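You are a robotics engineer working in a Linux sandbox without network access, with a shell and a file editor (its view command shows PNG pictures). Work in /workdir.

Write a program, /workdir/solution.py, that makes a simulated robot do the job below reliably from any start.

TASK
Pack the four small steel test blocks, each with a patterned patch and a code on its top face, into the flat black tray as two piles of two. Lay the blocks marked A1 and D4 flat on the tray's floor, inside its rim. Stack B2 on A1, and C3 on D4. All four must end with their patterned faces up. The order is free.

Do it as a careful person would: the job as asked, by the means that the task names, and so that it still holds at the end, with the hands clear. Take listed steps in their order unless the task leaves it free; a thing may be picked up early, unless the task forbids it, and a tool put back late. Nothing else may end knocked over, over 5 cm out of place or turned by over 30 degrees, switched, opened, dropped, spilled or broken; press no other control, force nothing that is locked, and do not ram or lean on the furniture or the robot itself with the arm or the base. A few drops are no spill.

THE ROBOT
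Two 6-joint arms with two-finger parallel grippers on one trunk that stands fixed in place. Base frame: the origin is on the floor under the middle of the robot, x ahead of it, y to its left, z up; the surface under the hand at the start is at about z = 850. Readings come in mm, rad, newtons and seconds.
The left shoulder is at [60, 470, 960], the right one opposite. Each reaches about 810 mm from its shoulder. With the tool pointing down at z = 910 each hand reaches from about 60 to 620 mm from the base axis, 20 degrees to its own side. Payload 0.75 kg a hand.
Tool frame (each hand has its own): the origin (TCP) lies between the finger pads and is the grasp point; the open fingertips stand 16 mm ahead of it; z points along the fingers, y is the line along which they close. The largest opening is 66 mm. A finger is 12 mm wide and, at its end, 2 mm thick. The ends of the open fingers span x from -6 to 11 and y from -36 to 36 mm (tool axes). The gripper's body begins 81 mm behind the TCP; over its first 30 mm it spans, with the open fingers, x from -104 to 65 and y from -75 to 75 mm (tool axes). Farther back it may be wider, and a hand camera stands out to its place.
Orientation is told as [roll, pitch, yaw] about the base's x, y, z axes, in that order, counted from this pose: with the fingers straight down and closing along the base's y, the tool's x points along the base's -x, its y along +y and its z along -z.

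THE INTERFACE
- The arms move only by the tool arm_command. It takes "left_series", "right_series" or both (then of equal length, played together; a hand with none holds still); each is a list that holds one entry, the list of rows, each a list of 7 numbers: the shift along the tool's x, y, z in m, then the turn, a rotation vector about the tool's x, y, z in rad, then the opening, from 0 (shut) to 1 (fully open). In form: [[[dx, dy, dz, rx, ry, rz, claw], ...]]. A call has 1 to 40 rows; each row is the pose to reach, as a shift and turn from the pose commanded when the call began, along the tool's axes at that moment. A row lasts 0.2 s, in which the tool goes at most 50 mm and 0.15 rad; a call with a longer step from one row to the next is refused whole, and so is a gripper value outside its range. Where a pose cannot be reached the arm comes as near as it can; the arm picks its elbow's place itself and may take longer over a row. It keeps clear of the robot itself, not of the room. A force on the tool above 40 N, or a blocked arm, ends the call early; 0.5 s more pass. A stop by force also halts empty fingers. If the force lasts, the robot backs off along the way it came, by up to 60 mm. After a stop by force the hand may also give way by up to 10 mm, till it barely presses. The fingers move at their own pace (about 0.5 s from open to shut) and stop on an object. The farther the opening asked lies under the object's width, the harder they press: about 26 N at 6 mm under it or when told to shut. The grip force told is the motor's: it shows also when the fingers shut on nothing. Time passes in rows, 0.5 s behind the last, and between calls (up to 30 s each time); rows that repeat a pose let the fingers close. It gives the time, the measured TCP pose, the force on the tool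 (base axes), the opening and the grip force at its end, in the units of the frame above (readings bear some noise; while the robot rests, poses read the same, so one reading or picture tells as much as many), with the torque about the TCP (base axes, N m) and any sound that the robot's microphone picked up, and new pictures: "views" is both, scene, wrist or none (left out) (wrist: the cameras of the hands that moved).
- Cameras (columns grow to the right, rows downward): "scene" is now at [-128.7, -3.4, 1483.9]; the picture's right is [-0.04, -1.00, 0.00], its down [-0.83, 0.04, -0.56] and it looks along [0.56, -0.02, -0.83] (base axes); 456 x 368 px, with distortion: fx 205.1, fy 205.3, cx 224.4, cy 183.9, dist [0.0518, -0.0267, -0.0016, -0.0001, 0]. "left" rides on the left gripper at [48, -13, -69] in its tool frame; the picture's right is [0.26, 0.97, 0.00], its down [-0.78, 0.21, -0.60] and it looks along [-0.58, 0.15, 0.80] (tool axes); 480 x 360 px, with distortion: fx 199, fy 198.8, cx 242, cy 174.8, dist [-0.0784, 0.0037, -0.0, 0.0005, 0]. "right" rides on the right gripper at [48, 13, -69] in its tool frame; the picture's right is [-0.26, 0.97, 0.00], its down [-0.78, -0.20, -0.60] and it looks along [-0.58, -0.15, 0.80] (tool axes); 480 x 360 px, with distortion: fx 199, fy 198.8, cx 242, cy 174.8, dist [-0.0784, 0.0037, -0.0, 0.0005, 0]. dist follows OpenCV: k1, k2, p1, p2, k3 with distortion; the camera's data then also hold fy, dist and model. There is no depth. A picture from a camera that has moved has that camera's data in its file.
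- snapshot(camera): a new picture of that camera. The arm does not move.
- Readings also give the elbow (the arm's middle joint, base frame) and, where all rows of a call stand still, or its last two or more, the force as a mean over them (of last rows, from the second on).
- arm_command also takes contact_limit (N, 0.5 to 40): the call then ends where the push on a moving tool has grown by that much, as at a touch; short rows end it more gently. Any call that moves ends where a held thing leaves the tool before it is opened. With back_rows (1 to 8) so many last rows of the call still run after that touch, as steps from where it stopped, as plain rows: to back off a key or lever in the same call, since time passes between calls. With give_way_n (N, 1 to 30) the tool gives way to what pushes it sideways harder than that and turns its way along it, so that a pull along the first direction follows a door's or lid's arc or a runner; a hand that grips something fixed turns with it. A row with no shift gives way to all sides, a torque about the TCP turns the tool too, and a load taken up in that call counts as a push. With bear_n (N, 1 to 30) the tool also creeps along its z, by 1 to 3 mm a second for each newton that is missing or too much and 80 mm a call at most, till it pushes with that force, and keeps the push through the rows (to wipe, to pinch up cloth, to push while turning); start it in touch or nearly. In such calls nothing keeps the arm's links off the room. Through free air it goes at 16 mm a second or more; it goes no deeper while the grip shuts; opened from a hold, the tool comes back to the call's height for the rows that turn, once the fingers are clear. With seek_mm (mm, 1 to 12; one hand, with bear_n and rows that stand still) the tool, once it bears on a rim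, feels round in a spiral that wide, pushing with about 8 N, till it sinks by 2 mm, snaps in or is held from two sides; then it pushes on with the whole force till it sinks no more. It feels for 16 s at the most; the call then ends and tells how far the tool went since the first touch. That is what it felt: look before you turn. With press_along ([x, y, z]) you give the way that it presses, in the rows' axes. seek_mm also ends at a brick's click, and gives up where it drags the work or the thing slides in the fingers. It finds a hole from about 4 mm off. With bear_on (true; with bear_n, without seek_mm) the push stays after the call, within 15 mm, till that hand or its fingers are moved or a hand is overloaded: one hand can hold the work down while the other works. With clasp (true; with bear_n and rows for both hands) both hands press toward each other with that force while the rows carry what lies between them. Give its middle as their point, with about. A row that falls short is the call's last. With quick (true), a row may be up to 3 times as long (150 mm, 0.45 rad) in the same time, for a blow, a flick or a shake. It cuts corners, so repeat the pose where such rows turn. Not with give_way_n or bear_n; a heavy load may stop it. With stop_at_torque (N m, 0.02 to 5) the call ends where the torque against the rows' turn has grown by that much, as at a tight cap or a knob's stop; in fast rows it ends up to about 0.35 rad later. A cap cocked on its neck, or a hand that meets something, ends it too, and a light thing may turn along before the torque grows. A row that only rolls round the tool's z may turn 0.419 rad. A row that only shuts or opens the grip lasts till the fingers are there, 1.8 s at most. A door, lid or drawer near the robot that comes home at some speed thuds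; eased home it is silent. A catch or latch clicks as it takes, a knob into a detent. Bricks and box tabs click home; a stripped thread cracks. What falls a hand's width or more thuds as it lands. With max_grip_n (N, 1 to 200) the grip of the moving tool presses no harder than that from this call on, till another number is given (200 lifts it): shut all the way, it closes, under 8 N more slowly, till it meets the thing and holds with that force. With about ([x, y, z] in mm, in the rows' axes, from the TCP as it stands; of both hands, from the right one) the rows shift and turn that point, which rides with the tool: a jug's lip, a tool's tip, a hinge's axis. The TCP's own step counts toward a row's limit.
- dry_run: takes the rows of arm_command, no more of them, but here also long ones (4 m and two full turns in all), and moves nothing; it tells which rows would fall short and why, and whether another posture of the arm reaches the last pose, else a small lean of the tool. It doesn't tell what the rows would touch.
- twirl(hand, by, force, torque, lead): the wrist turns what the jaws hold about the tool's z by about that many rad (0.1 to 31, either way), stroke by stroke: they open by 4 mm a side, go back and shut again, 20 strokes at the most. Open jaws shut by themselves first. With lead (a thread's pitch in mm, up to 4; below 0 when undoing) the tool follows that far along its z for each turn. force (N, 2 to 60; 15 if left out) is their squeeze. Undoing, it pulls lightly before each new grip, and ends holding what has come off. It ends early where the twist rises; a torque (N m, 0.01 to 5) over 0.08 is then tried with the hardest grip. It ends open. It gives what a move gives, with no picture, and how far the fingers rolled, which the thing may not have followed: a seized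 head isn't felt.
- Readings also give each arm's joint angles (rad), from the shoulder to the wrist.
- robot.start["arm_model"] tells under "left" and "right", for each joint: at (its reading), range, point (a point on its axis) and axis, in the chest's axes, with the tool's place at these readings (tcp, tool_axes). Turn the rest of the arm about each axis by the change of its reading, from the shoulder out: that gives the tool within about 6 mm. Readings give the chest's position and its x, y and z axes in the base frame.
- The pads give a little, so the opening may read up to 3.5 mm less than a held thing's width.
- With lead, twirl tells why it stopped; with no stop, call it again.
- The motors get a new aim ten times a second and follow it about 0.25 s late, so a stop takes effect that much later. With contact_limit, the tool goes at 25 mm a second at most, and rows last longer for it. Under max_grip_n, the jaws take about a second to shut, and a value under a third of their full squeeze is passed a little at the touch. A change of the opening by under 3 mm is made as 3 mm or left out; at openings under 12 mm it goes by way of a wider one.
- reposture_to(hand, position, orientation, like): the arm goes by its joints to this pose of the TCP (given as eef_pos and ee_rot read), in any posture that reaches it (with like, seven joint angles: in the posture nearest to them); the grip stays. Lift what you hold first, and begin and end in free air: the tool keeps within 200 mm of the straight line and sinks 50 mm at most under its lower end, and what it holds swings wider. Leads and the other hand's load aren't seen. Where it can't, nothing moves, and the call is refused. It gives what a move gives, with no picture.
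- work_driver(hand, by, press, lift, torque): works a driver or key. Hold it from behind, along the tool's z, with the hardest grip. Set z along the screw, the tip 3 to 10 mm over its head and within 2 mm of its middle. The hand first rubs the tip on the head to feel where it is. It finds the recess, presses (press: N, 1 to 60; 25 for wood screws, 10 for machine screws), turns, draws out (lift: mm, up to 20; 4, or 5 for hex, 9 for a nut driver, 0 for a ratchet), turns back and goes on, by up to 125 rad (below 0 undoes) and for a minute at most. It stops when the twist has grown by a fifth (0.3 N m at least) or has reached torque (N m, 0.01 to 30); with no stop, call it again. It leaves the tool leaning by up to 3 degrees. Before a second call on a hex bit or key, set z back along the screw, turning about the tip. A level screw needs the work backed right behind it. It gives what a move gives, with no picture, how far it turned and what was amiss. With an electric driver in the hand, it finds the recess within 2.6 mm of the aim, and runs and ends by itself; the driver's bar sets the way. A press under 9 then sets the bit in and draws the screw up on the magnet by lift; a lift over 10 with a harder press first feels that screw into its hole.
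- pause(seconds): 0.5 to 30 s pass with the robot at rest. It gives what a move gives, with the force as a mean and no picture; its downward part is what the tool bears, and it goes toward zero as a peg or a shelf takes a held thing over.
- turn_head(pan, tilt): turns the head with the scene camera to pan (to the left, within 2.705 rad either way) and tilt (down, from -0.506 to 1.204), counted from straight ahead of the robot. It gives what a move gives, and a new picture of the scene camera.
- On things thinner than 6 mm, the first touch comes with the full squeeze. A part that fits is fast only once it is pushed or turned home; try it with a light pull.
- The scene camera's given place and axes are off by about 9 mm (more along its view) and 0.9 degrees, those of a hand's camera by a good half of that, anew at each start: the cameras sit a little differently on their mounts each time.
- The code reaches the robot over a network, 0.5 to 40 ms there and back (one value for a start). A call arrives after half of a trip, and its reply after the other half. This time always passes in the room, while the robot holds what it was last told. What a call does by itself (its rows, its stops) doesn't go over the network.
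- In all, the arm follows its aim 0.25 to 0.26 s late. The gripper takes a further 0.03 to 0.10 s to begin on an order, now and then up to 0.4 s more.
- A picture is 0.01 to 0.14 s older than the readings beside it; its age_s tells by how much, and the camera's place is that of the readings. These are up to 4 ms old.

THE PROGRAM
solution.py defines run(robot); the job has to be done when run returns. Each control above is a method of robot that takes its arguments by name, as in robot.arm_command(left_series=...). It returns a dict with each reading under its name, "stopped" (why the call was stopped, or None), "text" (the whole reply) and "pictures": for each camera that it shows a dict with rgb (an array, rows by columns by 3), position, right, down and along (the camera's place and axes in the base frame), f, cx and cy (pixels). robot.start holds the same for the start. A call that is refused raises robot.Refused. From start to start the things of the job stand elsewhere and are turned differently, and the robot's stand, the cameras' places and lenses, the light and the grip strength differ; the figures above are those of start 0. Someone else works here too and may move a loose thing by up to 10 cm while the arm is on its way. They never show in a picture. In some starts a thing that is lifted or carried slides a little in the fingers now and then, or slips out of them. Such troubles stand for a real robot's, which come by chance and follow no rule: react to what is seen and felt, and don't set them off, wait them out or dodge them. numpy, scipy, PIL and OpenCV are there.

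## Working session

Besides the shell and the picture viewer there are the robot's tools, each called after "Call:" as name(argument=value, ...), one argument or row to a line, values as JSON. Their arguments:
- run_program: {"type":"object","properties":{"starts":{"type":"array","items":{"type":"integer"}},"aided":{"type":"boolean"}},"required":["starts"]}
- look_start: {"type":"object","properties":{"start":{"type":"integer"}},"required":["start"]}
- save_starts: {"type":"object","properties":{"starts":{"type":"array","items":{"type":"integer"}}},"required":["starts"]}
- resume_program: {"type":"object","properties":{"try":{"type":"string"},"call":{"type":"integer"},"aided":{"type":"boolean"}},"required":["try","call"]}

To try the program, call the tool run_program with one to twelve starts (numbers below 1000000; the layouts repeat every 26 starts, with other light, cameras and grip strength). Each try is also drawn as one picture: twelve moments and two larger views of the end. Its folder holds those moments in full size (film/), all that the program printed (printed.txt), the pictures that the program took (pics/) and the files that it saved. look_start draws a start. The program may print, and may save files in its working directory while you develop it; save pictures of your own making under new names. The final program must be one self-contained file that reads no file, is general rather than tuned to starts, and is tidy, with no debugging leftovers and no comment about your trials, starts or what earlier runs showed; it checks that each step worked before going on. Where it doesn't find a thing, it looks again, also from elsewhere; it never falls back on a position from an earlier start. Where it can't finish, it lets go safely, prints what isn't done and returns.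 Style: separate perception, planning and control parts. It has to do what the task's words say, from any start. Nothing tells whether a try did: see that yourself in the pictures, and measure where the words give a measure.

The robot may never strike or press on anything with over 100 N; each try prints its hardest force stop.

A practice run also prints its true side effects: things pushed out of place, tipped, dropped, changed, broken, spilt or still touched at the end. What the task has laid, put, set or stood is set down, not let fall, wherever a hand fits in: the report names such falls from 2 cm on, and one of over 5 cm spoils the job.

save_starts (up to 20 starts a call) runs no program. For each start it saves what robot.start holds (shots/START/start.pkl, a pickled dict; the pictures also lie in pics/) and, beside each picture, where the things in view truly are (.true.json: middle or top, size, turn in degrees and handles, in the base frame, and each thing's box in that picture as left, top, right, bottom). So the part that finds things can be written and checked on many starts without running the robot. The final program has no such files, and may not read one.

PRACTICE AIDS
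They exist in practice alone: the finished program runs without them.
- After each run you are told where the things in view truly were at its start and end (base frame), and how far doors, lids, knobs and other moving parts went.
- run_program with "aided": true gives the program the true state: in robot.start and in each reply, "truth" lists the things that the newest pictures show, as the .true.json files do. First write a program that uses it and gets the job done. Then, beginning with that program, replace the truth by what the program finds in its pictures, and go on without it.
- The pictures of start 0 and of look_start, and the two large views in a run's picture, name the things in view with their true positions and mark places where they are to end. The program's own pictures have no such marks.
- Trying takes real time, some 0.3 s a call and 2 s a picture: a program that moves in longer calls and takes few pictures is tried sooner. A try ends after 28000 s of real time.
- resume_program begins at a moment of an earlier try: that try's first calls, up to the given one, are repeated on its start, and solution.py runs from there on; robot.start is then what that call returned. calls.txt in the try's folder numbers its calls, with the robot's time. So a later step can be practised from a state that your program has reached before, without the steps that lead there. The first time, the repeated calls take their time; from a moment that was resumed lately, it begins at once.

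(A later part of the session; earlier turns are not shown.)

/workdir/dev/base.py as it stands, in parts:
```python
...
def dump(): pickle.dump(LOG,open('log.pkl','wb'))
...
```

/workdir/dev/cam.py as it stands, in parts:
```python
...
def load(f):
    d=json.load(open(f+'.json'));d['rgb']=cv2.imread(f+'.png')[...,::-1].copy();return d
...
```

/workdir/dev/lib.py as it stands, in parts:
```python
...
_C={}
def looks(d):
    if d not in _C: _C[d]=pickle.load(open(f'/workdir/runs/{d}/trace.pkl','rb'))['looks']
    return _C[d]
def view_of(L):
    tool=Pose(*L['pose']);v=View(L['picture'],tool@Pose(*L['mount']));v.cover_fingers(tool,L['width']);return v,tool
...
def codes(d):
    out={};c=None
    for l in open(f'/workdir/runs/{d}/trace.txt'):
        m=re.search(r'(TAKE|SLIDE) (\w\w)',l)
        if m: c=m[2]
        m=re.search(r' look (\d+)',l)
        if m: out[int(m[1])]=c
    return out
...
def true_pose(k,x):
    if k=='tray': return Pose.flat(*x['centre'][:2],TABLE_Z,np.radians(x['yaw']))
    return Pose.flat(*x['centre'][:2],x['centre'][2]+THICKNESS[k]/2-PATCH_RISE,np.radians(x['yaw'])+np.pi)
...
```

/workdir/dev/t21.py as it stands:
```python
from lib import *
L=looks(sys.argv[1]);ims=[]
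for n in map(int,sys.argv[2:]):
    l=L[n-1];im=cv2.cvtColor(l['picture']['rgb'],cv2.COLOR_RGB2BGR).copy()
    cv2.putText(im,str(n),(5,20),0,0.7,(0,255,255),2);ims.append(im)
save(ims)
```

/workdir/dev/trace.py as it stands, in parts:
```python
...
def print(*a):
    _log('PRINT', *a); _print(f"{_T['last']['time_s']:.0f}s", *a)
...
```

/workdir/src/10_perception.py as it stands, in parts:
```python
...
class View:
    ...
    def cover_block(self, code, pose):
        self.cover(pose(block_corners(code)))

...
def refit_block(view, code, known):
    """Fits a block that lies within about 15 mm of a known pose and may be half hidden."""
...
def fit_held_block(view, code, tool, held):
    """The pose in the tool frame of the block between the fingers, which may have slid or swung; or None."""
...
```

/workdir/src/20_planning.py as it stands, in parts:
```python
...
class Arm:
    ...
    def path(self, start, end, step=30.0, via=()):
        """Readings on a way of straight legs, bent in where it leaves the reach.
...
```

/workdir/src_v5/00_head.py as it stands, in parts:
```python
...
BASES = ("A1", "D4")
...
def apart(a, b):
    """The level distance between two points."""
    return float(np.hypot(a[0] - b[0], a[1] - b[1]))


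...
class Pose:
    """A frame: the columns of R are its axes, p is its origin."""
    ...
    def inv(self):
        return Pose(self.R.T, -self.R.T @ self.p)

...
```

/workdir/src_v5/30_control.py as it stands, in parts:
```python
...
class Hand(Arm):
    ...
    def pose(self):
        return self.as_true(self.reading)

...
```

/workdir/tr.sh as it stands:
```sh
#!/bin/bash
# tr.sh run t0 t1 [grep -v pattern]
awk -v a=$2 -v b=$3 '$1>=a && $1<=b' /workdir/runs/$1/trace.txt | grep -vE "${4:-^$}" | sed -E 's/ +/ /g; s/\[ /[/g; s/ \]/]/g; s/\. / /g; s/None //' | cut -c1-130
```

Call:
run_program(
  starts=[28,30,31,34,36,37,38,40,41,42,43,45],
  aided=true,
)

```text
start 28: the program ran to its end; ended at 387 s after 218 calls; force stops 0; side effects: none; picture: runs/029_start28/film.png
truly, at the start (base frame, mm): clad test coupon middle [389.0, 79.0, 857.0], turned -96.0 degrees; nozzle tray top [419.0, -108.0, 853.0], turned 18.0 degrees; clad test coupon middle [479.0, -289.0, 858.0], turned 115.0 degrees; clad test coupon middle [585.0, -84.0, 858.0], turned -16.0 degrees; clad test coupon middle [687.0, -152.0, 857.0], turned 9.0 degrees; nozzle tray middle [419.0, -108.0, 857.0], turned 20.0 degrees; black strap clamp middle [656.0, 110.0, 871.0], turned -86.0 degrees
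truly, at the end (base frame, mm): clad test coupon middle [457.0, -89.0, 861.0], turned -70.0 degrees; nozzle tray top [419.0, -108.0, 853.0], turned 18.0 degrees; clad test coupon middle [379.0, -121.0, 862.0], turned -70.0 degrees; clad test coupon middle [458.0, -86.0, 876.0], turned -70.0 degrees; clad test coupon middle [380.0, -122.0, 878.0], turned 109.0 degrees; safety goggles middle [560.0, 520.0, 887.0], turned -80.0 degrees; wire brush middle [670.0, 450.0, 870.0], turned -87.0 degrees; nozzle tray middle [419.0, -108.0, 857.0], turned 20.0 degrees
200s B2 was not borne at the expected height
203s the goal of B2 is not free or beyond reach
232s A1 lies otherwise than planned for
261s B2 was not borne at the expected height
270s the goal of B2 is not free or beyond reach
380s Done: B2 lies on A1 and C3 on D4, in the tray.

start 30: the program ran to its end; ended at 299 s after 178 calls; force stops 0; side effects: none; picture: runs/029_start30/film.png
truly, at the start (base frame, mm): clad test coupon middle [411.0, 206.0, 857.0], turned -128.0 degrees; nozzle tray top [388.0, -74.0, 853.0], turned -76.0 degrees; clad test coupon middle [328.0, -312.0, 858.0], turned -99.0 degrees; clad test coupon middle [528.0, 13.0, 858.0], turned 106.0 degrees; clad test coupon middle [637.0, -170.0, 857.0], turned 127.0 degrees; nozzle tray middle [388.0, -74.0, 857.0], turned -74.0 degrees; black strap clamp middle [656.0, 110.0, 871.0], turned -86.0 degrees; dusting brush middle [728.0, 18.0, 858.0], turned 0.0 degrees; 22 mm spanner middle [735.0, 198.0, 856.0], turned 0.0 degrees
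truly, at the end (base frame, mm): clad test coupon middle [381.0, -35.0, 861.0], turned -164.0 degrees; nozzle tray top [389.0, -73.0, 853.0], turned -76.0 degrees; clad test coupon middle [402.0, -110.0, 862.0], turned -164.0 degrees; clad test coupon middle [383.0, -37.0, 876.0], turned 15.0 degrees; clad test coupon middle [403.0, -112.0, 878.0], turned 15.0 degrees; safety goggles middle [560.0, 520.0, 887.0], turned -80.0 degrees; wire brush middle [670.0, 450.0, 870.0], turned -87.0 degrees
truly, parts that move: gauge lifting lever turns from 0 (shut) to 60 (open) degrees: 60 at the start, 60 to 60 on the way, 60 at the end
294s Done: B2 lies on A1 and C3 on D4, in the tray.

start 31: the program ran to its end; ended at 228 s after 135 calls; force stops 0; side effects: none; picture: runs/029_start31/film.png
truly, at the start (base frame, mm): clad test coupon middle [356.0, 130.0, 857.0], turned -174.0 degrees; nozzle tray top [336.0, -104.0, 853.0], turned 149.0 degrees; clad test coupon middle [350.0, -382.0, 858.0], turned 111.0 degrees; clad test coupon middle [526.0, 40.0, 858.0], turned 12.0 degrees; clad test coupon middle [588.0, -134.0, 857.0], turned 25.0 degrees; nozzle tray middle [336.0, -104.0, 857.0], turned 151.0 degrees; black strap clamp middle [656.0, 60.0, 871.0], turned -86.0 degrees; dusting brush middle [728.0, -32.0, 858.0], turned 0.0 degrees; 22 mm spanner middle [735.0, 148.0, 856.0], turned 0.0 degrees
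truly, at the end (base frame, mm): clad test coupon middle [302.0, -87.0, 861.0], turned 62.0 degrees; nozzle tray top [334.0, -103.0, 853.0], turned 150.0 degrees; clad test coupon middle [371.0, -124.0, 862.0], turned -118.0 degrees; clad test coupon middle [301.0, -85.0, 876.0], turned 62.0 degrees; clad test coupon middle [369.0, -119.0, 878.0], turned 62.0 degrees; safety goggles middle [560.0, 470.0, 887.0], turned -80.0 degrees; wire brush middle [670.0, 400.0, 870.0], turned -87.0 degrees; nozzle tray middle [334.0, -103.0, 857.0], turned 152.0 degrees
36s B2 lies otherwise than planned for
219s C3 lies otherwise than planned for
223s Done: B2 lies on A1 and C3 on D4, in the tray.

start 34: the program ran to its end; ended at 231 s after 135 calls; force stops 0; side effects: none; picture: runs/029_start34/film.png
truly, at the start (base frame, mm): clad test coupon middle [401.0, 56.0, 857.0], turned 93.0 degrees; nozzle tray top [350.0, -178.0, 853.0], turned 73.0 degrees; clad test coupon middle [403.0, -400.0, 858.0], turned 131.0 degrees; clad test coupon middle [609.0, -145.0, 858.0], turned 163.0 degrees; clad test coupon middle [560.0, -420.0, 857.0], turned -88.0 degrees; nozzle tray middle [350.0, -178.0, 857.0], turned 75.0 degrees; black strap clamp middle [656.0, 60.0, 871.0], turned -86.0 degrees
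truly, at the end (base frame, mm): clad test coupon middle [358.0, -140.0, 861.0], turned -13.0 degrees; nozzle tray top [349.0, -182.0, 853.0], turned 74.0 degrees; clad test coupon middle [340.0, -220.0, 862.0], turned 166.0 degrees; clad test coupon middle [356.0, -146.0, 876.0], turned 169.0 degrees; clad test coupon middle [341.0, -217.0, 878.0], turned 166.0 degrees; safety goggles middle [560.0, 470.0, 887.0], turned -80.0 degrees; nozzle tray middle [349.0, -182.0, 857.0], turned 76.0 degrees; wire brush middle [670.0, 400.0, 870.0], turned -87.0 degrees
65s D4 lies otherwise than planned for
186s a block slipped from the right hand
226s Done: B2 lies on A1 and C3 on D4, in the tray.

start 36: the program ran to its end; ended at 236 s after 139 calls; force stops 0; side effects: none; picture: runs/029_start36/film.png
truly, at the start (base frame, mm): clad test coupon middle [367.0, 102.0, 857.0], turned 47.0 degrees; nozzle tray top [318.0, -115.0, 853.0], turned 53.0 degrees; clad test coupon middle [361.0, -413.0, 858.0], turned -75.0 degrees; clad test coupon middle [559.0, -45.0, 858.0], turned 65.0 degrees; clad test coupon middle [614.0, -207.0, 857.0], turned 41.0 degrees; nozzle tray middle [318.0, -115.0, 857.0], turned 55.0 degrees; black strap clamp middle [656.0, 60.0, 871.0], turned -86.0 degrees
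truly, at the end (base frame, mm): clad test coupon middle [339.0, -82.0, 861.0], turned 145.0 degrees; nozzle tray top [318.0, -114.0, 853.0], turned 53.0 degrees; clad test coupon middle [297.0, -153.0, 862.0], turned -35.0 degrees; clad test coupon middle [344.0, -82.0, 876.0], turned 146.0 degrees; clad test coupon middle [296.0, -151.0, 878.0], turned 145.0 degrees; safety goggles middle [560.0, 470.0, 887.0], turned -80.0 degrees; nozzle tray middle [318.0, -114.0, 857.0], turned 55.0 degrees; wire brush middle [670.0, 400.0, 870.0], turned -87.0 degrees
94s the goal of A1 is not free or beyond reach
231s Done: B2 lies on A1 and C3 on D4, in the tray.

start 37: the program ran to its end; ended at 288 s after 168 calls; force stops 0; side effects: none; picture: runs/029_start37/film.png
truly, at the start (base frame, mm): clad test coupon middle [390.0, 56.0, 857.0], turned 9.0 degrees; nozzle tray top [381.0, -153.0, 853.0], turned -155.0 degrees; clad test coupon middle [451.0, -368.0, 858.0], turned -46.0 degrees; clad test coupon middle [529.0, 85.0, 858.0], turned 93.0 degrees; clad test coupon middle [592.0, -188.0, 857.0], turned 102.0 degrees; nozzle tray middle [381.0, -153.0, 857.0], turned -153.0 degrees; black strap clamp middle [656.0, 110.0, 871.0], turned -86.0 degrees; dusting brush middle [728.0, 18.0, 858.0], turned 0.0 degrees; 22 mm spanner middle [735.0, 198.0, 856.0], turned 0.0 degrees
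truly, at the end (base frame, mm): clad test coupon middle [416.0, -134.0, 861.0], turned 116.0 degrees; nozzle tray top [381.0, -153.0, 853.0], turned -155.0 degrees; clad test coupon middle [344.0, -171.0, 862.0], turned 117.0 degrees; clad test coupon middle [415.0, -135.0, 876.0], turned 116.0 degrees; clad test coupon middle [347.0, -169.0, 878.0], turned 119.0 degrees; safety goggles middle [560.0, 520.0, 887.0], turned -80.0 degrees; nozzle tray middle [381.0, -153.0, 857.0], turned -153.0 degrees; wire brush middle [670.0, 450.0, 870.0], turned -87.0 degrees
111s a block slipped from the right hand
283s Done: B2 lies on A1 and C3 on D4, in the tray.

start 38: the program ran to its end; ended at 244 s after 143 calls; force stops 0; side effects: none; picture: runs/029_start38/film.png
truly, at the start (base frame, mm): clad test coupon middle [406.0, 63.0, 857.0], turned 67.0 degrees; nozzle tray top [410.0, -118.0, 853.0], turned 39.0 degrees; clad test coupon middle [320.0, -318.0, 858.0], turned 75.0 degrees; clad test coupon middle [583.0, -88.0, 858.0], turned 118.0 degrees; clad test coupon middle [590.0, -286.0, 857.0], turned -162.0 degrees; safety goggles middle [560.0, 520.0, 887.0], turned -80.0 degrees; nozzle tray middle [410.0, -118.0, 857.0], turned 41.0 degrees; wire brush middle [670.0, 450.0, 870.0], turned -87.0 degrees; gauge lifting lever middle [758.0, 468.0, 1031.0], turned to 60.0 degrees (shut 0.0, open 60.0); gauge plunger middle [776.0, 510.0, 960.0], slid to 35.1 (shut 0.0, open 40.0); thickness gauge middle [800.0, 510.0, 960.0], turned -90.0 degrees
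truly, at the end (base frame, mm): clad test coupon middle [441.0, -91.0, 861.0], turned 131.0 degrees; nozzle tray top [410.0, -118.0, 853.0], turned 39.0 degrees; clad test coupon middle [379.0, -141.0, 862.0], turned 132.0 degrees; clad test coupon middle [443.0, -92.0, 876.0], turned -49.0 degrees; clad test coupon middle [383.0, -145.0, 878.0], turned 132.0 degrees; safety goggles middle [560.0, 520.0, 887.0], turned -80.0 degrees; wire brush middle [670.0, 450.0, 870.0], turned -87.0 degrees; nozzle tray middle [410.0, -118.0, 857.0], turned 41.0 degrees
truly, parts that move: gauge lifting lever turns from 0 (shut) to 60 (open) degrees: 60 at the start, 60 to 60 on the way, 60 at the end; gauge plunger slides from 0 (shut) to 40 (open) mm: 35.1 at the start, 35.1 to 35.1 on the way, 35.1 at the end
84s A1 is not where it was seen
211s C3 was not borne at the expected height
238s Done: B2 lies on A1 and C3 on D4, in the tray.

start 40: the program ran to its end; ended at 273 s after 155 calls; force stops 0; side effects: none; picture: runs/029_start40/film.png
truly, at the start (base frame, mm): clad test coupon middle [390.0, 189.0, 857.0], turned 58.0 degrees; nozzle tray top [390.0, -96.0, 853.0], turned -32.0 degrees; clad test coupon middle [368.0, -297.0, 858.0], turned 36.0 degrees; clad test coupon middle [499.0, 63.0, 858.0], turned -41.0 degrees; clad test coupon middle [616.0, -264.0, 857.0], turned 27.0 degrees; nozzle tray middle [390.0, -96.0, 857.0], turned -30.0 degrees
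truly, at the end (base frame, mm): clad test coupon middle [422.0, -117.0, 861.0], turned 61.0 degrees; nozzle tray top [390.0, -96.0, 853.0], turned -32.0 degrees; clad test coupon middle [356.0, -75.0, 862.0], turned 60.0 degrees; clad test coupon middle [424.0, -113.0, 876.0], turned -120.0 degrees; clad test coupon middle [355.0, -75.0, 878.0], turned 60.0 degrees; safety goggles middle [560.0, 570.0, 887.0], turned -80.0 degrees; wire brush middle [670.0, 500.0, 870.0], turned -87.0 degrees; nozzle tray middle [390.0, -96.0, 857.0], turned -30.0 degrees
89s A1 lies otherwise than planned for
152s a block slipped from the left hand
268s Done: B2 lies on A1 and C3 on D4, in the tray.

start 41: the program ran to its end; ended at 250 s after 155 calls; force stops 0; side effects: none; picture: runs/029_start41/film.png
truly, at the start (base frame, mm): clad test coupon middle [468.0, 143.0, 857.0], turned 4.0 degrees; nozzle tray top [461.0, -149.0, 853.0], turned 54.0 degrees; clad test coupon middle [447.0, -330.0, 858.0], turned -31.0 degrees; clad test coupon middle [618.0, -161.0, 858.0], turned -26.0 degrees; clad test coupon middle [575.0, -414.0, 857.0], turned -65.0 degrees; nozzle tray middle [461.0, -149.0, 857.0], turned 56.0 degrees; black strap clamp middle [706.0, 60.0, 871.0], turned -86.0 degrees
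truly, at the end (base frame, mm): clad test coupon middle [483.0, -118.0, 861.0], turned 146.0 degrees; nozzle tray top [459.0, -153.0, 853.0], turned 54.0 degrees; clad test coupon middle [441.0, -188.0, 862.0], turned -34.0 degrees; clad test coupon middle [483.0, -120.0, 876.0], turned -33.0 degrees; clad test coupon middle [442.0, -188.0, 878.0], turned -34.0 degrees; safety goggles middle [610.0, 470.0, 887.0], turned -80.0 degrees; nozzle tray middle [459.0, -153.0, 857.0], turned 56.0 degrees
truly, parts that move: gauge lifting lever turns from 0 (shut) to 60 (open) degrees: 60 at the start, 60 to 60 on the way, 60 at the end; degreaser bottle trigger turns from 0 (shut) to 20 (open) degrees: -0 at the start, -0 to -0 on the way, -0 at the end
105s A1 lies otherwise than planned for
245s Done: B2 lies on A1 and C3 on D4, in the tray.

start 42: the program ran to its end; ended at 188 s after 108 calls; force stops 0; side effects: none; picture: runs/029_start42/film.png
truly, at the start (base frame, mm): clad test coupon middle [287.0, 74.0, 857.0], turned -77.0 degrees; nozzle tray top [380.0, -112.0, 853.0], turned 41.0 degrees; clad test coupon middle [473.0, -410.0, 858.0], turned 170.0 degrees; clad test coupon middle [597.0, -111.0, 858.0], turned 37.0 degrees; clad test coupon middle [573.0, -311.0, 857.0], turned 132.0 degrees; nozzle tray middle [380.0, -112.0, 857.0], turned 43.0 degrees; black strap clamp middle [656.0, 110.0, 871.0], turned -86.0 degrees; dusting brush middle [728.0, 18.0, 858.0], turned 0.0 degrees
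truly, at the end (base frame, mm): clad test coupon middle [412.0, -86.0, 861.0], turned -47.0 degrees; nozzle tray top [380.0, -112.0, 853.0], turned 41.0 degrees; clad test coupon middle [351.0, -139.0, 862.0], turned -48.0 degrees; clad test coupon middle [410.0, -87.0, 876.0], turned 133.0 degrees; clad test coupon middle [353.0, -142.0, 878.0], turned -47.0 degrees; safety goggles middle [560.0, 520.0, 887.0], turned -80.0 degrees; nozzle tray middle [380.0, -112.0, 857.0], turned 43.0 degrees; wire brush middle [670.0, 450.0, 870.0], turned -87.0 degrees
182s Done: B2 lies on A1 and C3 on D4, in the tray.

start 43: the program ran to its end; ended at 231 s after 139 calls; force stops 0; side effects: none; picture: runs/029_start43/film.png
truly, at the start (base frame, mm): clad test coupon middle [427.0, 96.0, 857.0], turned -150.0 degrees; nozzle tray top [448.0, -79.0, 853.0], turned 131.0 degrees; clad test coupon middle [427.0, -242.0, 858.0], turned -142.0 degrees; clad test coupon middle [612.0, -52.0, 858.0], turned -15.0 degrees; clad test coupon middle [571.0, -316.0, 857.0], turned -4.0 degrees; nozzle tray middle [448.0, -79.0, 857.0], turned 133.0 degrees; black strap clamp middle [656.0, 110.0, 871.0], turned -86.0 degrees; dusting brush middle [728.0, 18.0, 858.0], turned 0.0 degrees
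truly, at the end (base frame, mm): clad test coupon middle [422.0, -51.0, 861.0], turned 43.0 degrees; nozzle tray top [448.0, -79.0, 853.0], turned 131.0 degrees; clad test coupon middle [477.0, -110.0, 862.0], turned -137.0 degrees; clad test coupon middle [423.0, -52.0, 876.0], turned 43.0 degrees; clad test coupon middle [479.0, -109.0, 878.0], turned 43.0 degrees; safety goggles middle [560.0, 520.0, 887.0], turned -80.0 degrees; wire brush middle [670.0, 450.0, 870.0], turned -87.0 degrees
225s Done: B2 lies on A1 and C3 on D4, in the tray.

start 45: the program ran to its end; ended at 274 s after 150 calls; force stops 0; side effects: none; picture: runs/029_start45/film.png
truly, at the start (base frame, mm): clad test coupon middle [419.0, 39.0, 857.0], turned -168.0 degrees; nozzle tray top [404.0, -188.0, 853.0], turned 29.0 degrees; clad test coupon middle [462.0, -343.0, 858.0], turned -152.0 degrees; clad test coupon middle [594.0, -59.0, 858.0], turned -152.0 degrees; clad test coupon middle [723.0, -214.0, 857.0], turned -139.0 degrees; nozzle tray middle [404.0, -188.0, 857.0], turned 31.0 degrees; black strap clamp middle [706.0, 60.0, 871.0], turned -86.0 degrees
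truly, at the end (base frame, mm): clad test coupon middle [440.0, -169.0, 861.0], turned -59.0 degrees; nozzle tray top [404.0, -188.0, 853.0], turned 29.0 degrees; clad test coupon middle [373.0, -209.0, 862.0], turned -59.0 degrees; clad test coupon middle [441.0, -171.0, 876.0], turned -59.0 degrees; clad test coupon middle [375.0, -210.0, 878.0], turned 121.0 degrees; safety goggles middle [610.0, 470.0, 887.0], turned -80.0 degrees; nozzle tray middle [404.0, -188.0, 857.0], turned 31.0 degrees
178s a block slipped from the right hand
210s C3 was not borne at the expected height
269s Done: B2 lies on A1 and C3 on D4, in the tray.
```

```bash
cd /workdir; ./tr.sh 029_start28 180 275 "crept" | grep -vE "move . \[" | cut -c1-125
```

```text
 180.5 look 23 r [547.2 -215.1 901.] 
 180.5 block B2 [552.4 -219.8 865.4] y165.1 t0.9 view 1.00 agr 1.00 r ([552.0, -224.0, 858.0], -17.0, 0)
 180.5 block C3 [566.8 -148.8 863.7] y-170.2 t0.3 view 0.60 agr 1.00 r ([568.0, -155.0, 857.0], 8.0, 0)
 180.5 level by [-0.8 0.4] -0.9 now [-1.9 3.5 0.] 0.9
 185.3 taken [552.9 -220.5 870.1] 39.6 32.7 ([552.0, -224.0, 858.0], -17.0, 0)
 185.3 LINEUP B2 [458 -85.6 880.9] y-70.8 t0.0
 187.1 move r L [552.9 -220.5 903.6] err [0.2 0.5 -0.7] [0.4 0.3 -0.1] span 534 F 12 Fz -12
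 193.5 move r L [404.7 -102.7 908.8] err [0.2 0.2 3.4] [0 -0.6 -0.2] span 498 F 20 Fz -6
 194.2 look 24 r [405.3 -101.5 912.6] 
 194.2 held [-0.6 -0.2 -2.1] [1 -0.2 -0.2]
 194.2 refit A1 [464.3 -76.4 854.9] y111.3 t2.2 view 0.67 agr 0.75 ([455.0, -90.0, 861.0], -70.0, 0)
 194.2 tray [418.5 -102.2 853.] y20.5 t1.3 view 0.48 agr 0.91 ([419.0, -108.0, 857.0], 20.0, 0)
 194.2 level by [1.4 -1.7] 7.5 now [-2.2 1.3 -0.] 8.4
 194.2 SET B2 final [466 -75 880.9] y-68.7 t0.0 tool [465.5 -74.1 885.9]
 197.7 move r L [465.5 -74.1 905.9] err [-0.3 -0.1 1.9] [-0 -0.2 0.4] span 569 F 30 Fz -6
 198.7 move r L [465.5 -74.1 890.9] err [1.7 2.1 4.9] [0.4 -0.1 -0.] span 569 F 25 Fz 14
 199.4 move r Lo [465.5 -74.1 888.4] err [2 2.3 7.4] [0.7 -0.4 -0.2] span 567 F 24 Fz 16
 200.2 move r Lo [465.5 -74.1 885.9] err [2.3 2.7 9.7] [0.9 -0.5 -0.2] span 567 F 24 Fz 18
 200.2 PRINT B2 was not borne at the expected height
 200.2 LINEUP B2 [466 -75 880.9] y-68.7 t0.0
 202.0 move r L [413.3 -94.4 906.6] err [-1.4 -1.8 -4.8] [0.2 -0.1 0.] span 515 F 24 Fz -4
 202.8 look 25 r [411 -96.5 902.1] 
 202.8 held [-0.1 0 0.1] [0.2 0.3 0.2]
 202.8 refit A1 [455.8 -81.6 878.4] y111.0 t1.6 view 0.46 agr 1.00 ([456.0, -90.0, 861.0], -70.0, 0)
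 202.8 tray [441.9 -91.8 844.7] y20.6 t0.8 view 0.50 agr 0.88 ([419.0, -108.0, 857.0], 20.0, 0)
 202.8 level by [-0.6 1.5] -12.1 now [-1.6 2.7 0.] -3.7
 202.8 PRINT the goal of B2 is not free or beyond reach
 207.3 move r L [410.9 -96.6 906.7] err [-1.4 -0.9 -1.8] [-0.3 0.4 0.1] span 514 F 18 Fz -8
 212.2 move r L [455.8 -209.5 901.6] err [-0.9 0.8 -0.6] [0.4 0.4 -0.] span 451 F 18 Fz -5
 213.0 look 26 r [455.9 -208 900.6] 
 213.0 held [-0.1 -0 -0.3] [-1 0.6 -0.3]
 213.0 SET B2 relay [455 -210 864.5] y-150.0 t0.0 tool [455.7 -209.4 869.2]
 214.3 move r L [455.7 -209.4 896.2] err [1.4 1.5 0.7] [0.2 -0.1 0.] span 449 F 19 Fz -4
 215.3 move r L [455.7 -209.4 881.2] err [-1.7 -0.8 -1.1] [-0.1 -0.1 0.] span 441 F 4 Fz 3
 216.0 move r Lo [455.7 -209.4 878.7] err [-1.7 -0.8 -1.] [-0.1 0 0.] span 441 F 5 Fz 3
 216.8 move r Lo [455.7 -209.4 876.2] err [-1.5 -0.6 -1.4] [-0.1 0 0.] span 441 F 4 Fz 3
 217.5 move r Lo [455.7 -209.4 873.7] err [-2.1 -1.2 -1.8] [-0.1 0 0.] span 439 F 5 Fz 4
 218.3 move r Lo [455.7 -209.4 871.2] err [-1.8 -0.9 -1.3] [-0.2 0.1 0.] span 439 F 5 Fz 4
 219.0 move r Lo [455.7 -209.4 868.7] err [-2.9 -1.5 -1.2] [-0.2 0.1 0.] span 438 F 5 Fz 3
 219.8 move r Lo [455.7 -209.4 866.2] err [-2.2 -1 0.4] [-0.1 -0.1 0.] span 437 F 6 Fz 5
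 220.5 move r Lo [455.7 -209.4 863.7] err [-1.5 -0.7 2.8] [0.1 -0.3 0.1] span 437 F 9 Fz 9
 221.2 move r Lo [455.7 -209.4 861.2] err [-1.4 -0.8 5.2] [0.2 -0.3 0.1] span 437 F 12 Fz 11
 221.2 letgo at [454.3 -210.2 866.5]
 226.2 look 27 r [435.4 -221.2 974.2] 
 226.2 block D4 [375.9 -116.7 865.2] y111.4 t0.3 view 1.00 agr 1.00 r ([379.0, -121.0, 862.0], -70.0, 0)
 226.2 block B2 [454.4 -209.8 859.4] y-149.8 t1.6 view 1.00 agr 1.00 r ([454.0, -215.0, 858.0], 29.0, 0)
 226.2 level by [-0 1.6] 5.6 now [-0.7 4.1 0.] 1.8
 226.2 PLACED B2 False off ([454.0, -215.0, 858.0], 29.0, 0)
 226.2 TAKE A1 right lean 20 [455.1 -81.8 864.9] y111.0 t0.0
 232.5 look 28 r [466.1 -110.2 962.1] 
 232.5 block A1 [455.6 -84.1 869.2] y110.5 t0.3 view 1.00 agr 1.00 r ([456.0, -90.0, 861.0], -70.0, 0)
 232.5 block D4 [378.7 -116.9 873.] y110.4 t0.0 view 1.00 agr 1.00 r ([379.0, -121.0, 862.0], -70.0, 0)
 232.5 tray [419.2 -103.4 854.2] y20.4 t1.1 view 0.71 agr 0.79 ([419.0, -108.0, 857.0], 20.0, 0)
 232.5 level by [1.1 -0.1] -4.2 now [0 3.3 0.1] -2.4
 232.5 PRINT A1 lies otherwise than planned for
 232.5 TAKE B2 right lean 0 [451.2 -209.8 864.5] y-149.8 t0.0
 238.6 look 29 r [454.3 -208 962.] 
 238.6 block C3 [565.5 -142.7 857.2] y-170.5 t1.2 view 1.00 agr 1.00 r ([568.0, -155.0, 857.0], 8.0, 0)
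 238.6 block B2 [450.9 -207.5 858.7] y-149.6 t1.9 view 1.00 agr 1.00 r ([454.0, -215.0, 858.0], 29.0, 0)
 238.6 block D4 [372.4 -114.2 868.2] y111.7 t2.7 view 0.90 agr 0.95 r ([379.0, -121.0, 862.0], -70.0, 0)
 238.6 level by [-1.7 0.7] 5.7 now [-1.1 4.8 0.] 3.3
 242.5 look 30 r [452 -209.5 897.1] 
 242.5 block B2 [452.5 -210 865.4] y-150.0 t0.2 view 1.00 agr 1.00 r ([454.0, -215.0, 858.0], 29.0, 0)
 242.5 block C3 [566.8 -146.3 861.4] y-170.7 t1.3 view 1.00 agr 0.85 r ([568.0, -155.0, 857.0], 8.0, 0)
 242.5 level by [0.1 -0.2] -0.9 now [-1.1 4.6 0.] 2.3
 248.9 taken [456.4 -206.4 870.5] 39.6 33.3 ([453.0, -214.0, 858.0], 29.0, 0)
 248.9 LINEUP B2 [455.9 -82.4 881.4] y-69.5 t0.0
 250.4 move r L [456.4 -206.4 902.4] err [0.8 -0 1.1] [0.4 -0.2 0.1] span 481 F 11 Fz -11
 255.4 move r L [402.2 -98.9 907.6] err [0.8 0.6 1.9] [-0.3 -0.5 0.1] span 511 F 22 Fz -6
 256.1 look 31 r [403.4 -97.9 909.4] 
 256.1 held [0.7 -0.2 -1.2] [1.1 0.6 -0.1]
 256.1 refit A1 [461.9 -91.2 858.3] y111.5 t1.5 view 0.58 agr 0.75 ([456.0, -90.0, 861.0], -70.0, 0)
 256.1 tray [415.9 -101.2 849.8] y21.3 t0.7 view 0.50 agr 0.92 ([419.0, -108.0, 857.0], 20.0, 0)
 256.1 level by [-0.4 1.4] 8.5 now [-0.3 5.8 0.1] 10.9
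 256.1 SET B2 final [460.6 -91.6 881.4] y-68.5 t0.0 tool [459 -87.9 886.1]
 258.8 move r L [459 -87.9 906.1] err [-1.5 -0.3 1.5] [0 0.1 0.3] span 551 F 26 Fz -6
 259.8 move r L [459 -87.9 891.1] err [-0.6 -0.3 6.4] [0.2 -0.1 0.1] span 548 F 15 Fz 14
 260.5 move r Lo [459 -87.9 888.6] err [-0.3 -0.2 8.8] [0.3 -0.2 0.1] span 548 F 14 Fz 14
 261.3 move r Lo [459 -87.9 886.1] err [-0 0.1 11.2] [0.4 -0.3 0.1] span 548 F 18 Fz 18
 261.3 PRINT B2 was not borne at the expected height
 261.3 LINEUP B2 [460.6 -91.6 881.4] y111.5 t0.0
 269.7 move r L [420.3 -111.7 906.4] err [0.2 -0 -4.4] [-0 -0.2 0.1] span 502 F 24 Fz -4
 270.4 look 32 r [420.4 -111.7 902.5] 
 270.4 held [-0 0.3 -0.1] [-0.9 -1.4 0.1]
 270.4 refit A1 A1 [452.8 -82 874.] y111.6 t1.9 view 0.52 agr 1.00 ([456.0, -89.0, 861.0], -70.0, 0)
 270.4 tray [399 -109.8 848.8] y21.0 t0.1 view 0.50 agr 0.75 ([419.0, -108.0, 857.0], 20.0, 0)
 270.4 level by [0.7 -1.7] -10.0 now [-1.1 4.1 0.] 0.9
 270.4 PRINT the goal of B2 is not free or beyond reach
 274.3 move r L [420.7 -111.7 906.2] err [-0.9 1.3 1.1] [0.1 -0.4 0.1] span 512 F 22 Fz -6
```

```bash
cd /workdir; ./tr.sh 029_start38 198 222 "crept" | cut -c1-125; echo; ./tr.sh 029_start45 198 222 "crept" | cut -c1-125; echo;  ./tr.sh 029_start36 86 96 "crept" | cut -c1-125
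```

```text
 199.1 move r L [591.7 -289 903.6] err [0.1 0.2 1.1] [0.2 0 -0.] span 545 F 12 Fz -12
 205.0 move r L [332.7 -175.5 908.4] err [2.9 0.2 3.5] [0.3 -0.4 0.] span 425 F 16 Fz -5
 205.8 look 27 r [335.5 -174.8 912.] 
 205.8 held [-0.6 -0.2 -2.7] [-0.7 0.4 0.3]
 205.8 refit D4 D4 [381.9 -144.4 870.1] y-52.0 t1.8 view 0.48 agr 1.00 ([379.0, -141.0, 862.0], 131.0, 0)
 205.8 tray [412.1 -121.7 854.5] y37.1 t1.3 view 0.38 agr 1.00 ([410.0, -118.0, 857.0], 41.0, 0)
 205.8 level by [-1.4 1.2] -2.4 now [-4 1.7 0.1] 0.1
 205.8 SET C3 final [381 -145.4 881.1] y128.0 t0.0 tool [380.2 -144.6 886.5]
 208.3 move r L [380.2 -144.6 906.5] err [0.6 -0.4 2.] [-0.1 0 -0.] span 469 F 18 Fz -4
 209.3 move r L [380.2 -144.6 891.5] err [-0.7 -0.4 0.6] [0.1 0.1 0.2] span 463 F 5 Fz 5
 210.0 move r Lo [380.2 -144.6 889.] err [-0.4 0.1 3.] [0.2 -0.1 0.2] span 463 F 13 Fz 12
 210.7 move r Lo [380.2 -144.6 886.5] err [0 0.5 5.6] [0.4 -0.2 0.1] span 463 F 18 Fz 16
 210.7 PRINT C3 was not borne at the expected height
 210.7 LINEUP C3 [381 -145.4 881.1] y-52.0 t0.0
 212.3 move r L [380.2 -144.1 915.9] err [-1.6 0.9 -0.3] [-0 0.1 -0.1] span 470 F 13 Fz -13
 220.5 move r L [346.5 -173.9 905.7] err [-1.6 0.6 2.2] [0.4 0.1 -0.1] span 438 F 17 Fz -5
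 221.2 look 28 r [344.9 -172.8 907.7] 
 221.2 held [0.2 0.3 -0.5] [1.7 1.1 0.4]
 221.2 refit D4 [378.5 -149.9 864.2] y-52.6 t1.8 view 0.60 agr 1.00 ([379.0, -141.0, 862.0], 131.0, 0)
 221.2 level by [1.4 -1.2] 0.7 now [-3.9 -0.1 0.1] 0.8
 221.2 SET C3 final [379.4 -148.9 881.1] y-52.6 t0.0 tool [380.1 -150 886.1]

 198.8 move r L [553.2 -269.4 903.1] err [1.6 1.9 4.9] [0.1 -0.5 0.2] span 537 F 12 Fz -12
 204.0 move r L [320.9 -237.9 908.9] err [-0.1 -1.7 1.6] [-0.1 -0.9 -0.1] span 375 F 14 Fz -4
 204.7 look 26 r [321 -239.1 910.2] 
 204.7 held [0 -0.2 -2.1] [-0.6 0.3 0.4]
 204.7 refit D4 [377.8 -213.5 867.] y121.2 t2.9 view 0.69 agr 0.97 ([372.0, -209.0, 862.0], -59.0, 0)
 204.7 tray [408.1 -185.4 849.6] y31.4 t0.4 view 0.38 agr 1.00 ([404.0, -188.0, 857.0], 31.0, 0)
 204.7 level by [-0.6 2.9] 5.2 now [0 2 0.1] 7.3
 204.7 SET C3 final [375.5 -214 884.1] y121.2 t0.0 tool [374 -212 889.6]
 207.3 move r L [374 -212 909.6] err [2.4 -0.4 0.] [-0.1 -0.6 0.1] span 419 F 12 Fz -2
 208.2 move r L [374 -212 894.6] err [2.3 -0.5 1.9] [0.2 -0.8 -0.1] span 414 F 16 Fz 15
 209.0 move r Lo [374 -212 892.1] err [2.6 -0.1 3.9] [0.2 -0.9 -0.1] span 414 F 18 Fz 18
 209.7 move r Lo [374 -212 889.6] err [2.8 0.2 5.8] [0.5 -1.1 -0.2] span 413 F 19 Fz 19
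 209.7 PRINT C3 was not borne at the expected height
 209.7 LINEUP C3 [375.5 -214 884.1] y-58.8 t0.0
 210.9 move r L [376.9 -211.8 906.8] err [-0 0.4 2.6] [0.4 -0.4 -0.2] span 420 F 12 Fz -12
 219.1 move r L [338.7 -239.6 906.8] err [0.5 0.2 -0.] [-0.3 -0.2 -0.5] span 387 F 14 Fz -4
 219.8 look 27 r [339.5 -238.3 906.9] 
 219.8 held [-0.1 -0.2 -0.8] [-0.5 -1.3 0.2]
 219.8 refit D4 D4 [371.4 -211 872.4] y121.1 t2.0 view 0.54 agr 1.00 ([372.0, -209.0, 862.0], -59.0, 0)
 219.8 level by [1.3 -1.5] -4.8 now [-0 0 0.1] 2.5
 219.8 SET C3 final [372.3 -210.2 884.1] y-58.9 t0.0 tool [374.1 -212.2 888.8]

 87.2 move l L [367.4 103 904.4] err [1.1 -1.1 2.3] [0 -0.5 -0.] span 497 F 11 Fz -11
 93.3 move l L [315 -69.6 910.2] err [-0.6 -0.6 3.] [-0 0.1 0.2] span 564 F 29 Fz -6
 94.1 look 14 l [314.4 -70.5 913.3] 
 94.1 held [1.1 0.1 1.4] [-0.8 -0.9 0.1]
 94.1 refit D4 D4 [303.2 -156.6 873.9] y146.3 t2.2 view 0.58 agr 1.00 ([297.0, -153.0, 862.0], -35.0, 0)
 94.1 tray [323 -117 855.5] y57.1 t1.9 view 0.35 agr 1.00 ([318.0, -115.0, 857.0], 55.0, 0)
 94.1 level by [2.1 0.7] -2.6 now [-0.7 0.2 0.] 2.8
 94.1 PRINT the goal of A1 is not free or beyond reach
```

```bash
cd /workdir; ./tr.sh 029_start28 275 390 "crept|move|level" | cut -c1-125 | grep -vE "block (C3|D4)" | head -60; cd dev; python3 t21.py 029_start28 24 25 31 32; cat t31.py | head -50
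```

```text
 280.4 look 33 r [459.4 -210.3 900.2] 
 280.4 held [-1.9 -0.4 0.8] [1.1 3.4 -0.1]
 280.4 SET B2 relay [455 -210 864.5] y-150.0 t0.0 tool [456.5 -208.9 870.1]
 287.0 letgo at [456.4 -206 870.1]
 291.8 look 34 r [452.8 -210.8 984.2] 
 291.8 block B2 [450.6 -207.3 861.] y-148.7 t3.0 view 1.00 agr 1.00 r ([453.0, -212.0, 858.0], 30.0, 0)
 291.8 PLACED B2 False off ([453.0, -212.0, 858.0], 30.0, 0)
 296.6 look 35 r [451.7 -84.7 1013.] 
 296.6 block A1 [445.5 -86.5 870.3] y112.1 t5.5 view 1.00 agr 1.00 r ([456.0, -89.0, 861.0], -70.0, 0)
 296.6 block [449.8 -194.2 896.5] y33.1 t12.8 view 0.65 agr 0.81 
 296.6 tray [405.9 -107.9 858.2] y21.5 t2.9 view 0.58 agr 0.82 ([419.0, -108.0, 857.0], 20.0, 0)
 302.2 look 36 r [452.8 -187.3 971.7] 
 302.2 block B2 [447.4 -203.7 858.6] y-148.4 t3.1 view 1.00 agr 1.00 r ([453.0, -212.0, 858.0], 30.0, 0)
 302.2 tray [407 -101.2 853.4] y21.3 t1.7 view 0.52 agr 1.00 ([419.0, -108.0, 857.0], 20.0, 0)
 302.2 TAKE B2 right lean 10 [449.2 -209.5 864.5] y-148.4 t0.0
 308.0 look 37 r [435.7 -217 960.2] 
 308.0 block B2 [451.1 -209.4 865.8] y-149.0 t1.8 view 1.00 agr 1.00 r ([453.0, -212.0, 858.0], 30.0, 0)
 311.6 look 38 r [446.1 -209.7 900.9] 
 311.6 block B2 [452.1 -206.7 864.9] y-149.1 t0.3 view 1.00 agr 1.00 r ([453.0, -212.0, 858.0], 30.0, 0)
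 316.7 taken [452.9 -207.3 871.] 39.6 33.1 ([453.0, -212.0, 858.0], 30.0, 0)
 316.7 LINEUP B2 [448.4 -85.2 879.9] y111.9 t0.0
 324.5 look 39 r [406.6 -102 909.9] 
 324.5 held [-0.9 -0 -2.8] [0.8 1.4 0.2]
 324.5 refit A1 A1 [450.9 -80.3 862.8] y111.9 t2.3 view 0.75 agr 1.00 ([456.0, -89.0, 861.0], -70.0, 0)
 324.5 tray [411.8 -100.5 849.7] y21.7 t0.9 view 0.46 agr 0.95 ([419.0, -108.0, 857.0], 20.0, 0)
 324.5 SET B2 final [452.7 -80.1 879.9] y111.9 t0.0 tool [453 -80.8 884.2]
 331.5 letgo at [454.4 -79.8 884.4]
 336.4 look 40 r [434.8 -67.8 1006.8] 
 336.4 block B2 [456.7 -78.1 882.1] y112.7 t0.6 view 1.00 agr 1.00 r ([458.0, -86.0, 876.0], -70.0, 0)
 336.4 tray [419.5 -101.8 849.5] y22.1 t0.7 view 0.90 agr 0.91 ([419.0, -108.0, 857.0], 20.0, 0)
 336.4 PLACED B2 True off [3.4 1.1 3.] y-0.0 t1.3 ([458.0, -86.0, 876.0], -70.0, 0)
 336.4 TAKE C3 right lean 15 [564.1 -147 863.5] y-170.6 t0.0
 342.1 look 41 r [540.1 -150.8 961.] 
 345.9 look 42 r [559.7 -151.7 893.9] 
 350.4 taken [569.7 -151.2 870.7] 39.6 33.1 ([568.0, -156.0, 858.0], 8.0, 0)
 350.4 LINEUP C3 [381.9 -117.3 882.9] y-67.8 t0.0
 358.9 look 43 r [329 -138.4 912.2] 
 358.9 held [0.8 -0.3 -2.9] [0.1 0.3 -0.3]
 358.9 refit D4 [379 -113.8 871.6] y110.2 t1.3 view 0.48 agr 1.00 ([379.0, -121.0, 862.0], -70.0, 0)
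 358.9 SET C3 final [378 -113.9 882.9] y-69.8 t0.0 tool [377.1 -112.4 888.9]
 368.2 letgo at [379.2 -113.5 889.]
 373.0 look 44 r [389.5 -145 999.6] 
 373.0 tray [415.6 -101.2 849.3] y20.4 t0.9 view 0.75 agr 0.97 ([419.0, -108.0, 857.0], 20.0, 0)
 373.0 PLACED C3 True off [1.7 1 0.8] y-0.6 t0.9 ([380.0, -122.0, 878.0], 109.0, 0)
 380.1 look 45 r [417.2 -98.4 989.8] 
 380.1 block B2 [452.5 -74.1 876.4] y111.8 t1.2 view 1.00 agr 1.00 r ([458.0, -86.0, 876.0], -70.0, 0)
 380.1 tray [410.5 -98.7 848.4] y21.5 t0.8 view 0.67 agr 0.91 ([419.0, -108.0, 857.0], 20.0, 0)
 380.1 PRINT Done: B2 lies on A1 and C3 on D4, in the tray.
 386.8 END cpu 113 looks 45
"""tray refit with a held base block: error against the truth, relative to the held block"""
from lib import *
import glob,os
def cases():
    if os.path.exists('/tmp/tray_cases.pkl'): return pickle.load(open('/tmp/tray_cases.pkl','rb'))
    out=[]
    for d in sorted(os.listdir('/workdir/runs')):
        if int(d[:3])<8 or not os.path.exists(f'/workdir/runs/{d}/trace.pkl'): continue
        C=codes(d)
        for l in looks(d):
            c=C.get(l['n'])
            if 'held' not in l or 'tray' not in l or c not in l['truth'] or 'tray' not in l['truth']: continue
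            v,tool=view_of(l);h=fit_held_block(v,c,tool,Pose(*l['held']))
            if h is None: continue
            l=dict(l,h=(h.R,h.p),code=c,run=d);out.append(l)
    pickle.dump(out,open('/tmp/tray_cases.pkl','wb'));return out
def prepare(l):
    v,tool=view_of(l);c=l['code'];block=tool@Pose(*l['h']);v.cover_block(c,block)
    known=Pose(*l['tray']);T=facing_like(known,true_pose('tray',l['truth']['tray']))
    for k,x in l['truth'].items():
        if k not in('tray',c) and Box.of_tray(T).gaps(np.array(x['centre']))[0]==0: v.cover_block(k,known@T.inv()@true_pose(k,x))
    return v,known,block,T,true_pose(c,l['truth'][c])
def error(f,block,T,B):
    return (f.pose.inv()(block.p)-T.inv()(B.p))
if __name__=='__main__':
    E=[];t0=time.time()
    for l in cases():
        v,known,block,T,B=prepare(l)
        if apart(B.p,T.p)>110 or (l['code'] not in BASES and len(sys.argv)<2): continue
        f=refit_tray(v,known)
        e=error(f,block,T,B) if f else np.full(3,np.nan);E.append(e)
        if not np.abs(e).max()<3.5: print(l['run'],l['n'],l['code'],f'lean {np.degrees(Pose(*l["pose"]).tilt):.0f}',e,f and np.bincount(TRAY_OUTLINE.edge[f.matched], minlength=4),f and round(f.agreement,2))
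    E=np.array(E);print(len(E),'none',np.isnan(E[:,0]).sum(),'rms',np.sqrt(np.nanmean(E**2,0)),'mean',np.nanmean(E,0),'max',np.nanmax(np.abs(E),0),f'{time.time()-t0:.0f}s')
```

View /workdir/view/a.png

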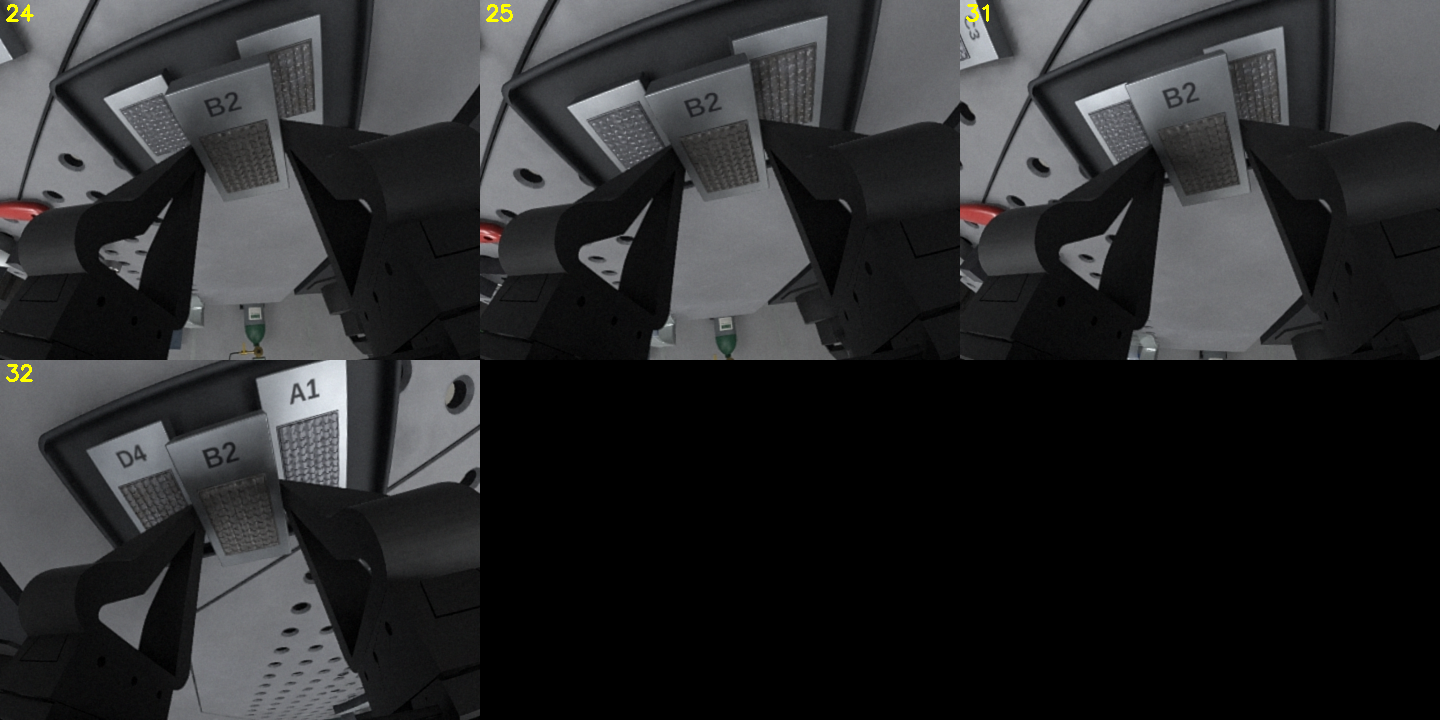

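```bash
cd /workdir/dev; cat > t43.py <<'E'
"""base refit past a held block: error against the truth, relative to the held block"""
from lib import *
import glob,os
from multiprocessing import Pool
def collect(d):
    out=[];C=codes(d)
    for l in looks(d):
        c=C.get(l['n'])
        if 'held' not in l or 'base' not in l or c not in l['truth']: continue
        known=Pose(*l['base'])
        ms=[k for k in BASES if k in l['truth'] and k!=c and apart(true_pose(k,l['truth'][k]).p,known.p)<30]
        if not ms: continue
        v,tool=view_of(l);h=fit_held_block(v,c,tool,Pose(*l['held']))
        if h is None: continue
        out.append(dict(l,h=(h.R,h.p),code=c,mark=ms[0],run=d))
    _C.clear()
    return out
def cases():
    if os.path.exists('/tmp/base_cases.pkl'): return pickle.load(open('/tmp/base_cases.pkl','rb'))
    ds=[d for d in sorted(os.listdir('/workdir/runs')) if int(d[:3])>=12 and os.path.exists(f'/workdir/runs/{d}/trace.pkl')]
    with Pool(2) as P: out=sum(P.map(collect,ds,1),[])
    pickle.dump(out,open('/tmp/base_cases.pkl','wb'));return out
def prepare(l):
    v,tool=view_of(l);c=l['code'];block=tool@Pose(*l['h']);v.cover_block(c,block)
    return v,Pose(*l['base']),block,true_pose(l['mark'],l['truth'][l['mark']]),true_pose(c,l['truth'][c])
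def error(f,block,T,B): return f.pose.inv()(block.p)-T.inv()(B.p)
def one(l):
    v,known,block,T,B=prepare(l)
    f=refit_block(v,l['mark'],known)
    return (error(f,block,T,B),f.agreement,f.in_view.mean(),f.code,np.degrees(f.pose.tilt)) if f else (np.full(3,np.nan),0,0,None,0)
if __name__=='__main__':
    cv2.setNumThreads(1);L=cases();t0=time.time()
    with Pool(2) as P: R=P.map(one,L,4)
    for l,(e,a,iv,c,t) in zip(L,R):
        if not np.abs(e).max()<4 or a<0.85: print(l['run'],l['n'],l['code'],l['mark'],f'lean {np.degrees(Pose(*l["pose"]).tilt):.0f}',e,f'a{a:.2f} v{iv:.2f} t{t:.1f}',c)
    for name,sel in(('upper',[l['code'] not in BASES for l in L]),('base',[l['code'] in BASES for l in L])):
        E=np.array([r[0] for r in R])[sel];print(name,len(E),'none',np.isnan(E[:,0]).sum(),'rms',np.sqrt(np.nanmean(E**2,0)),'mean',np.nanmean(E,0),'max',np.nanmax(np.abs(E),0),f'{time.time()-t0:.0f}s')
E
time OMP_NUM_THREADS=1 python3 t43.py
```

```text
multiprocessing.pool.RemoteTraceback: 
"""
Traceback (most recent call last):
  File "/workdir/dev/t43.py", line 16, in collect
    _C.clear()
    ^^
NameError: name '_C' is not defined. Did you mean: 'C'?
"""

The above exception was the direct cause of the following exception:

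Traceback (most recent call last):
  File "/workdir/dev/t43.py", line 32, in <module>
    cv2.setNumThreads(1);L=cases();t0=time.time()
                           ~~~~~^^
  File "/workdir/dev/t43.py", line 21, in cases
    with Pool(2) as P: out=sum(P.map(collect,ds,1),[])
                               ~~~~~^^^^^^^^^^^^^^
NameError: name '_C' is not defined

real	1m6.814s
user	1m42.391s
sys	0m27.286s
```

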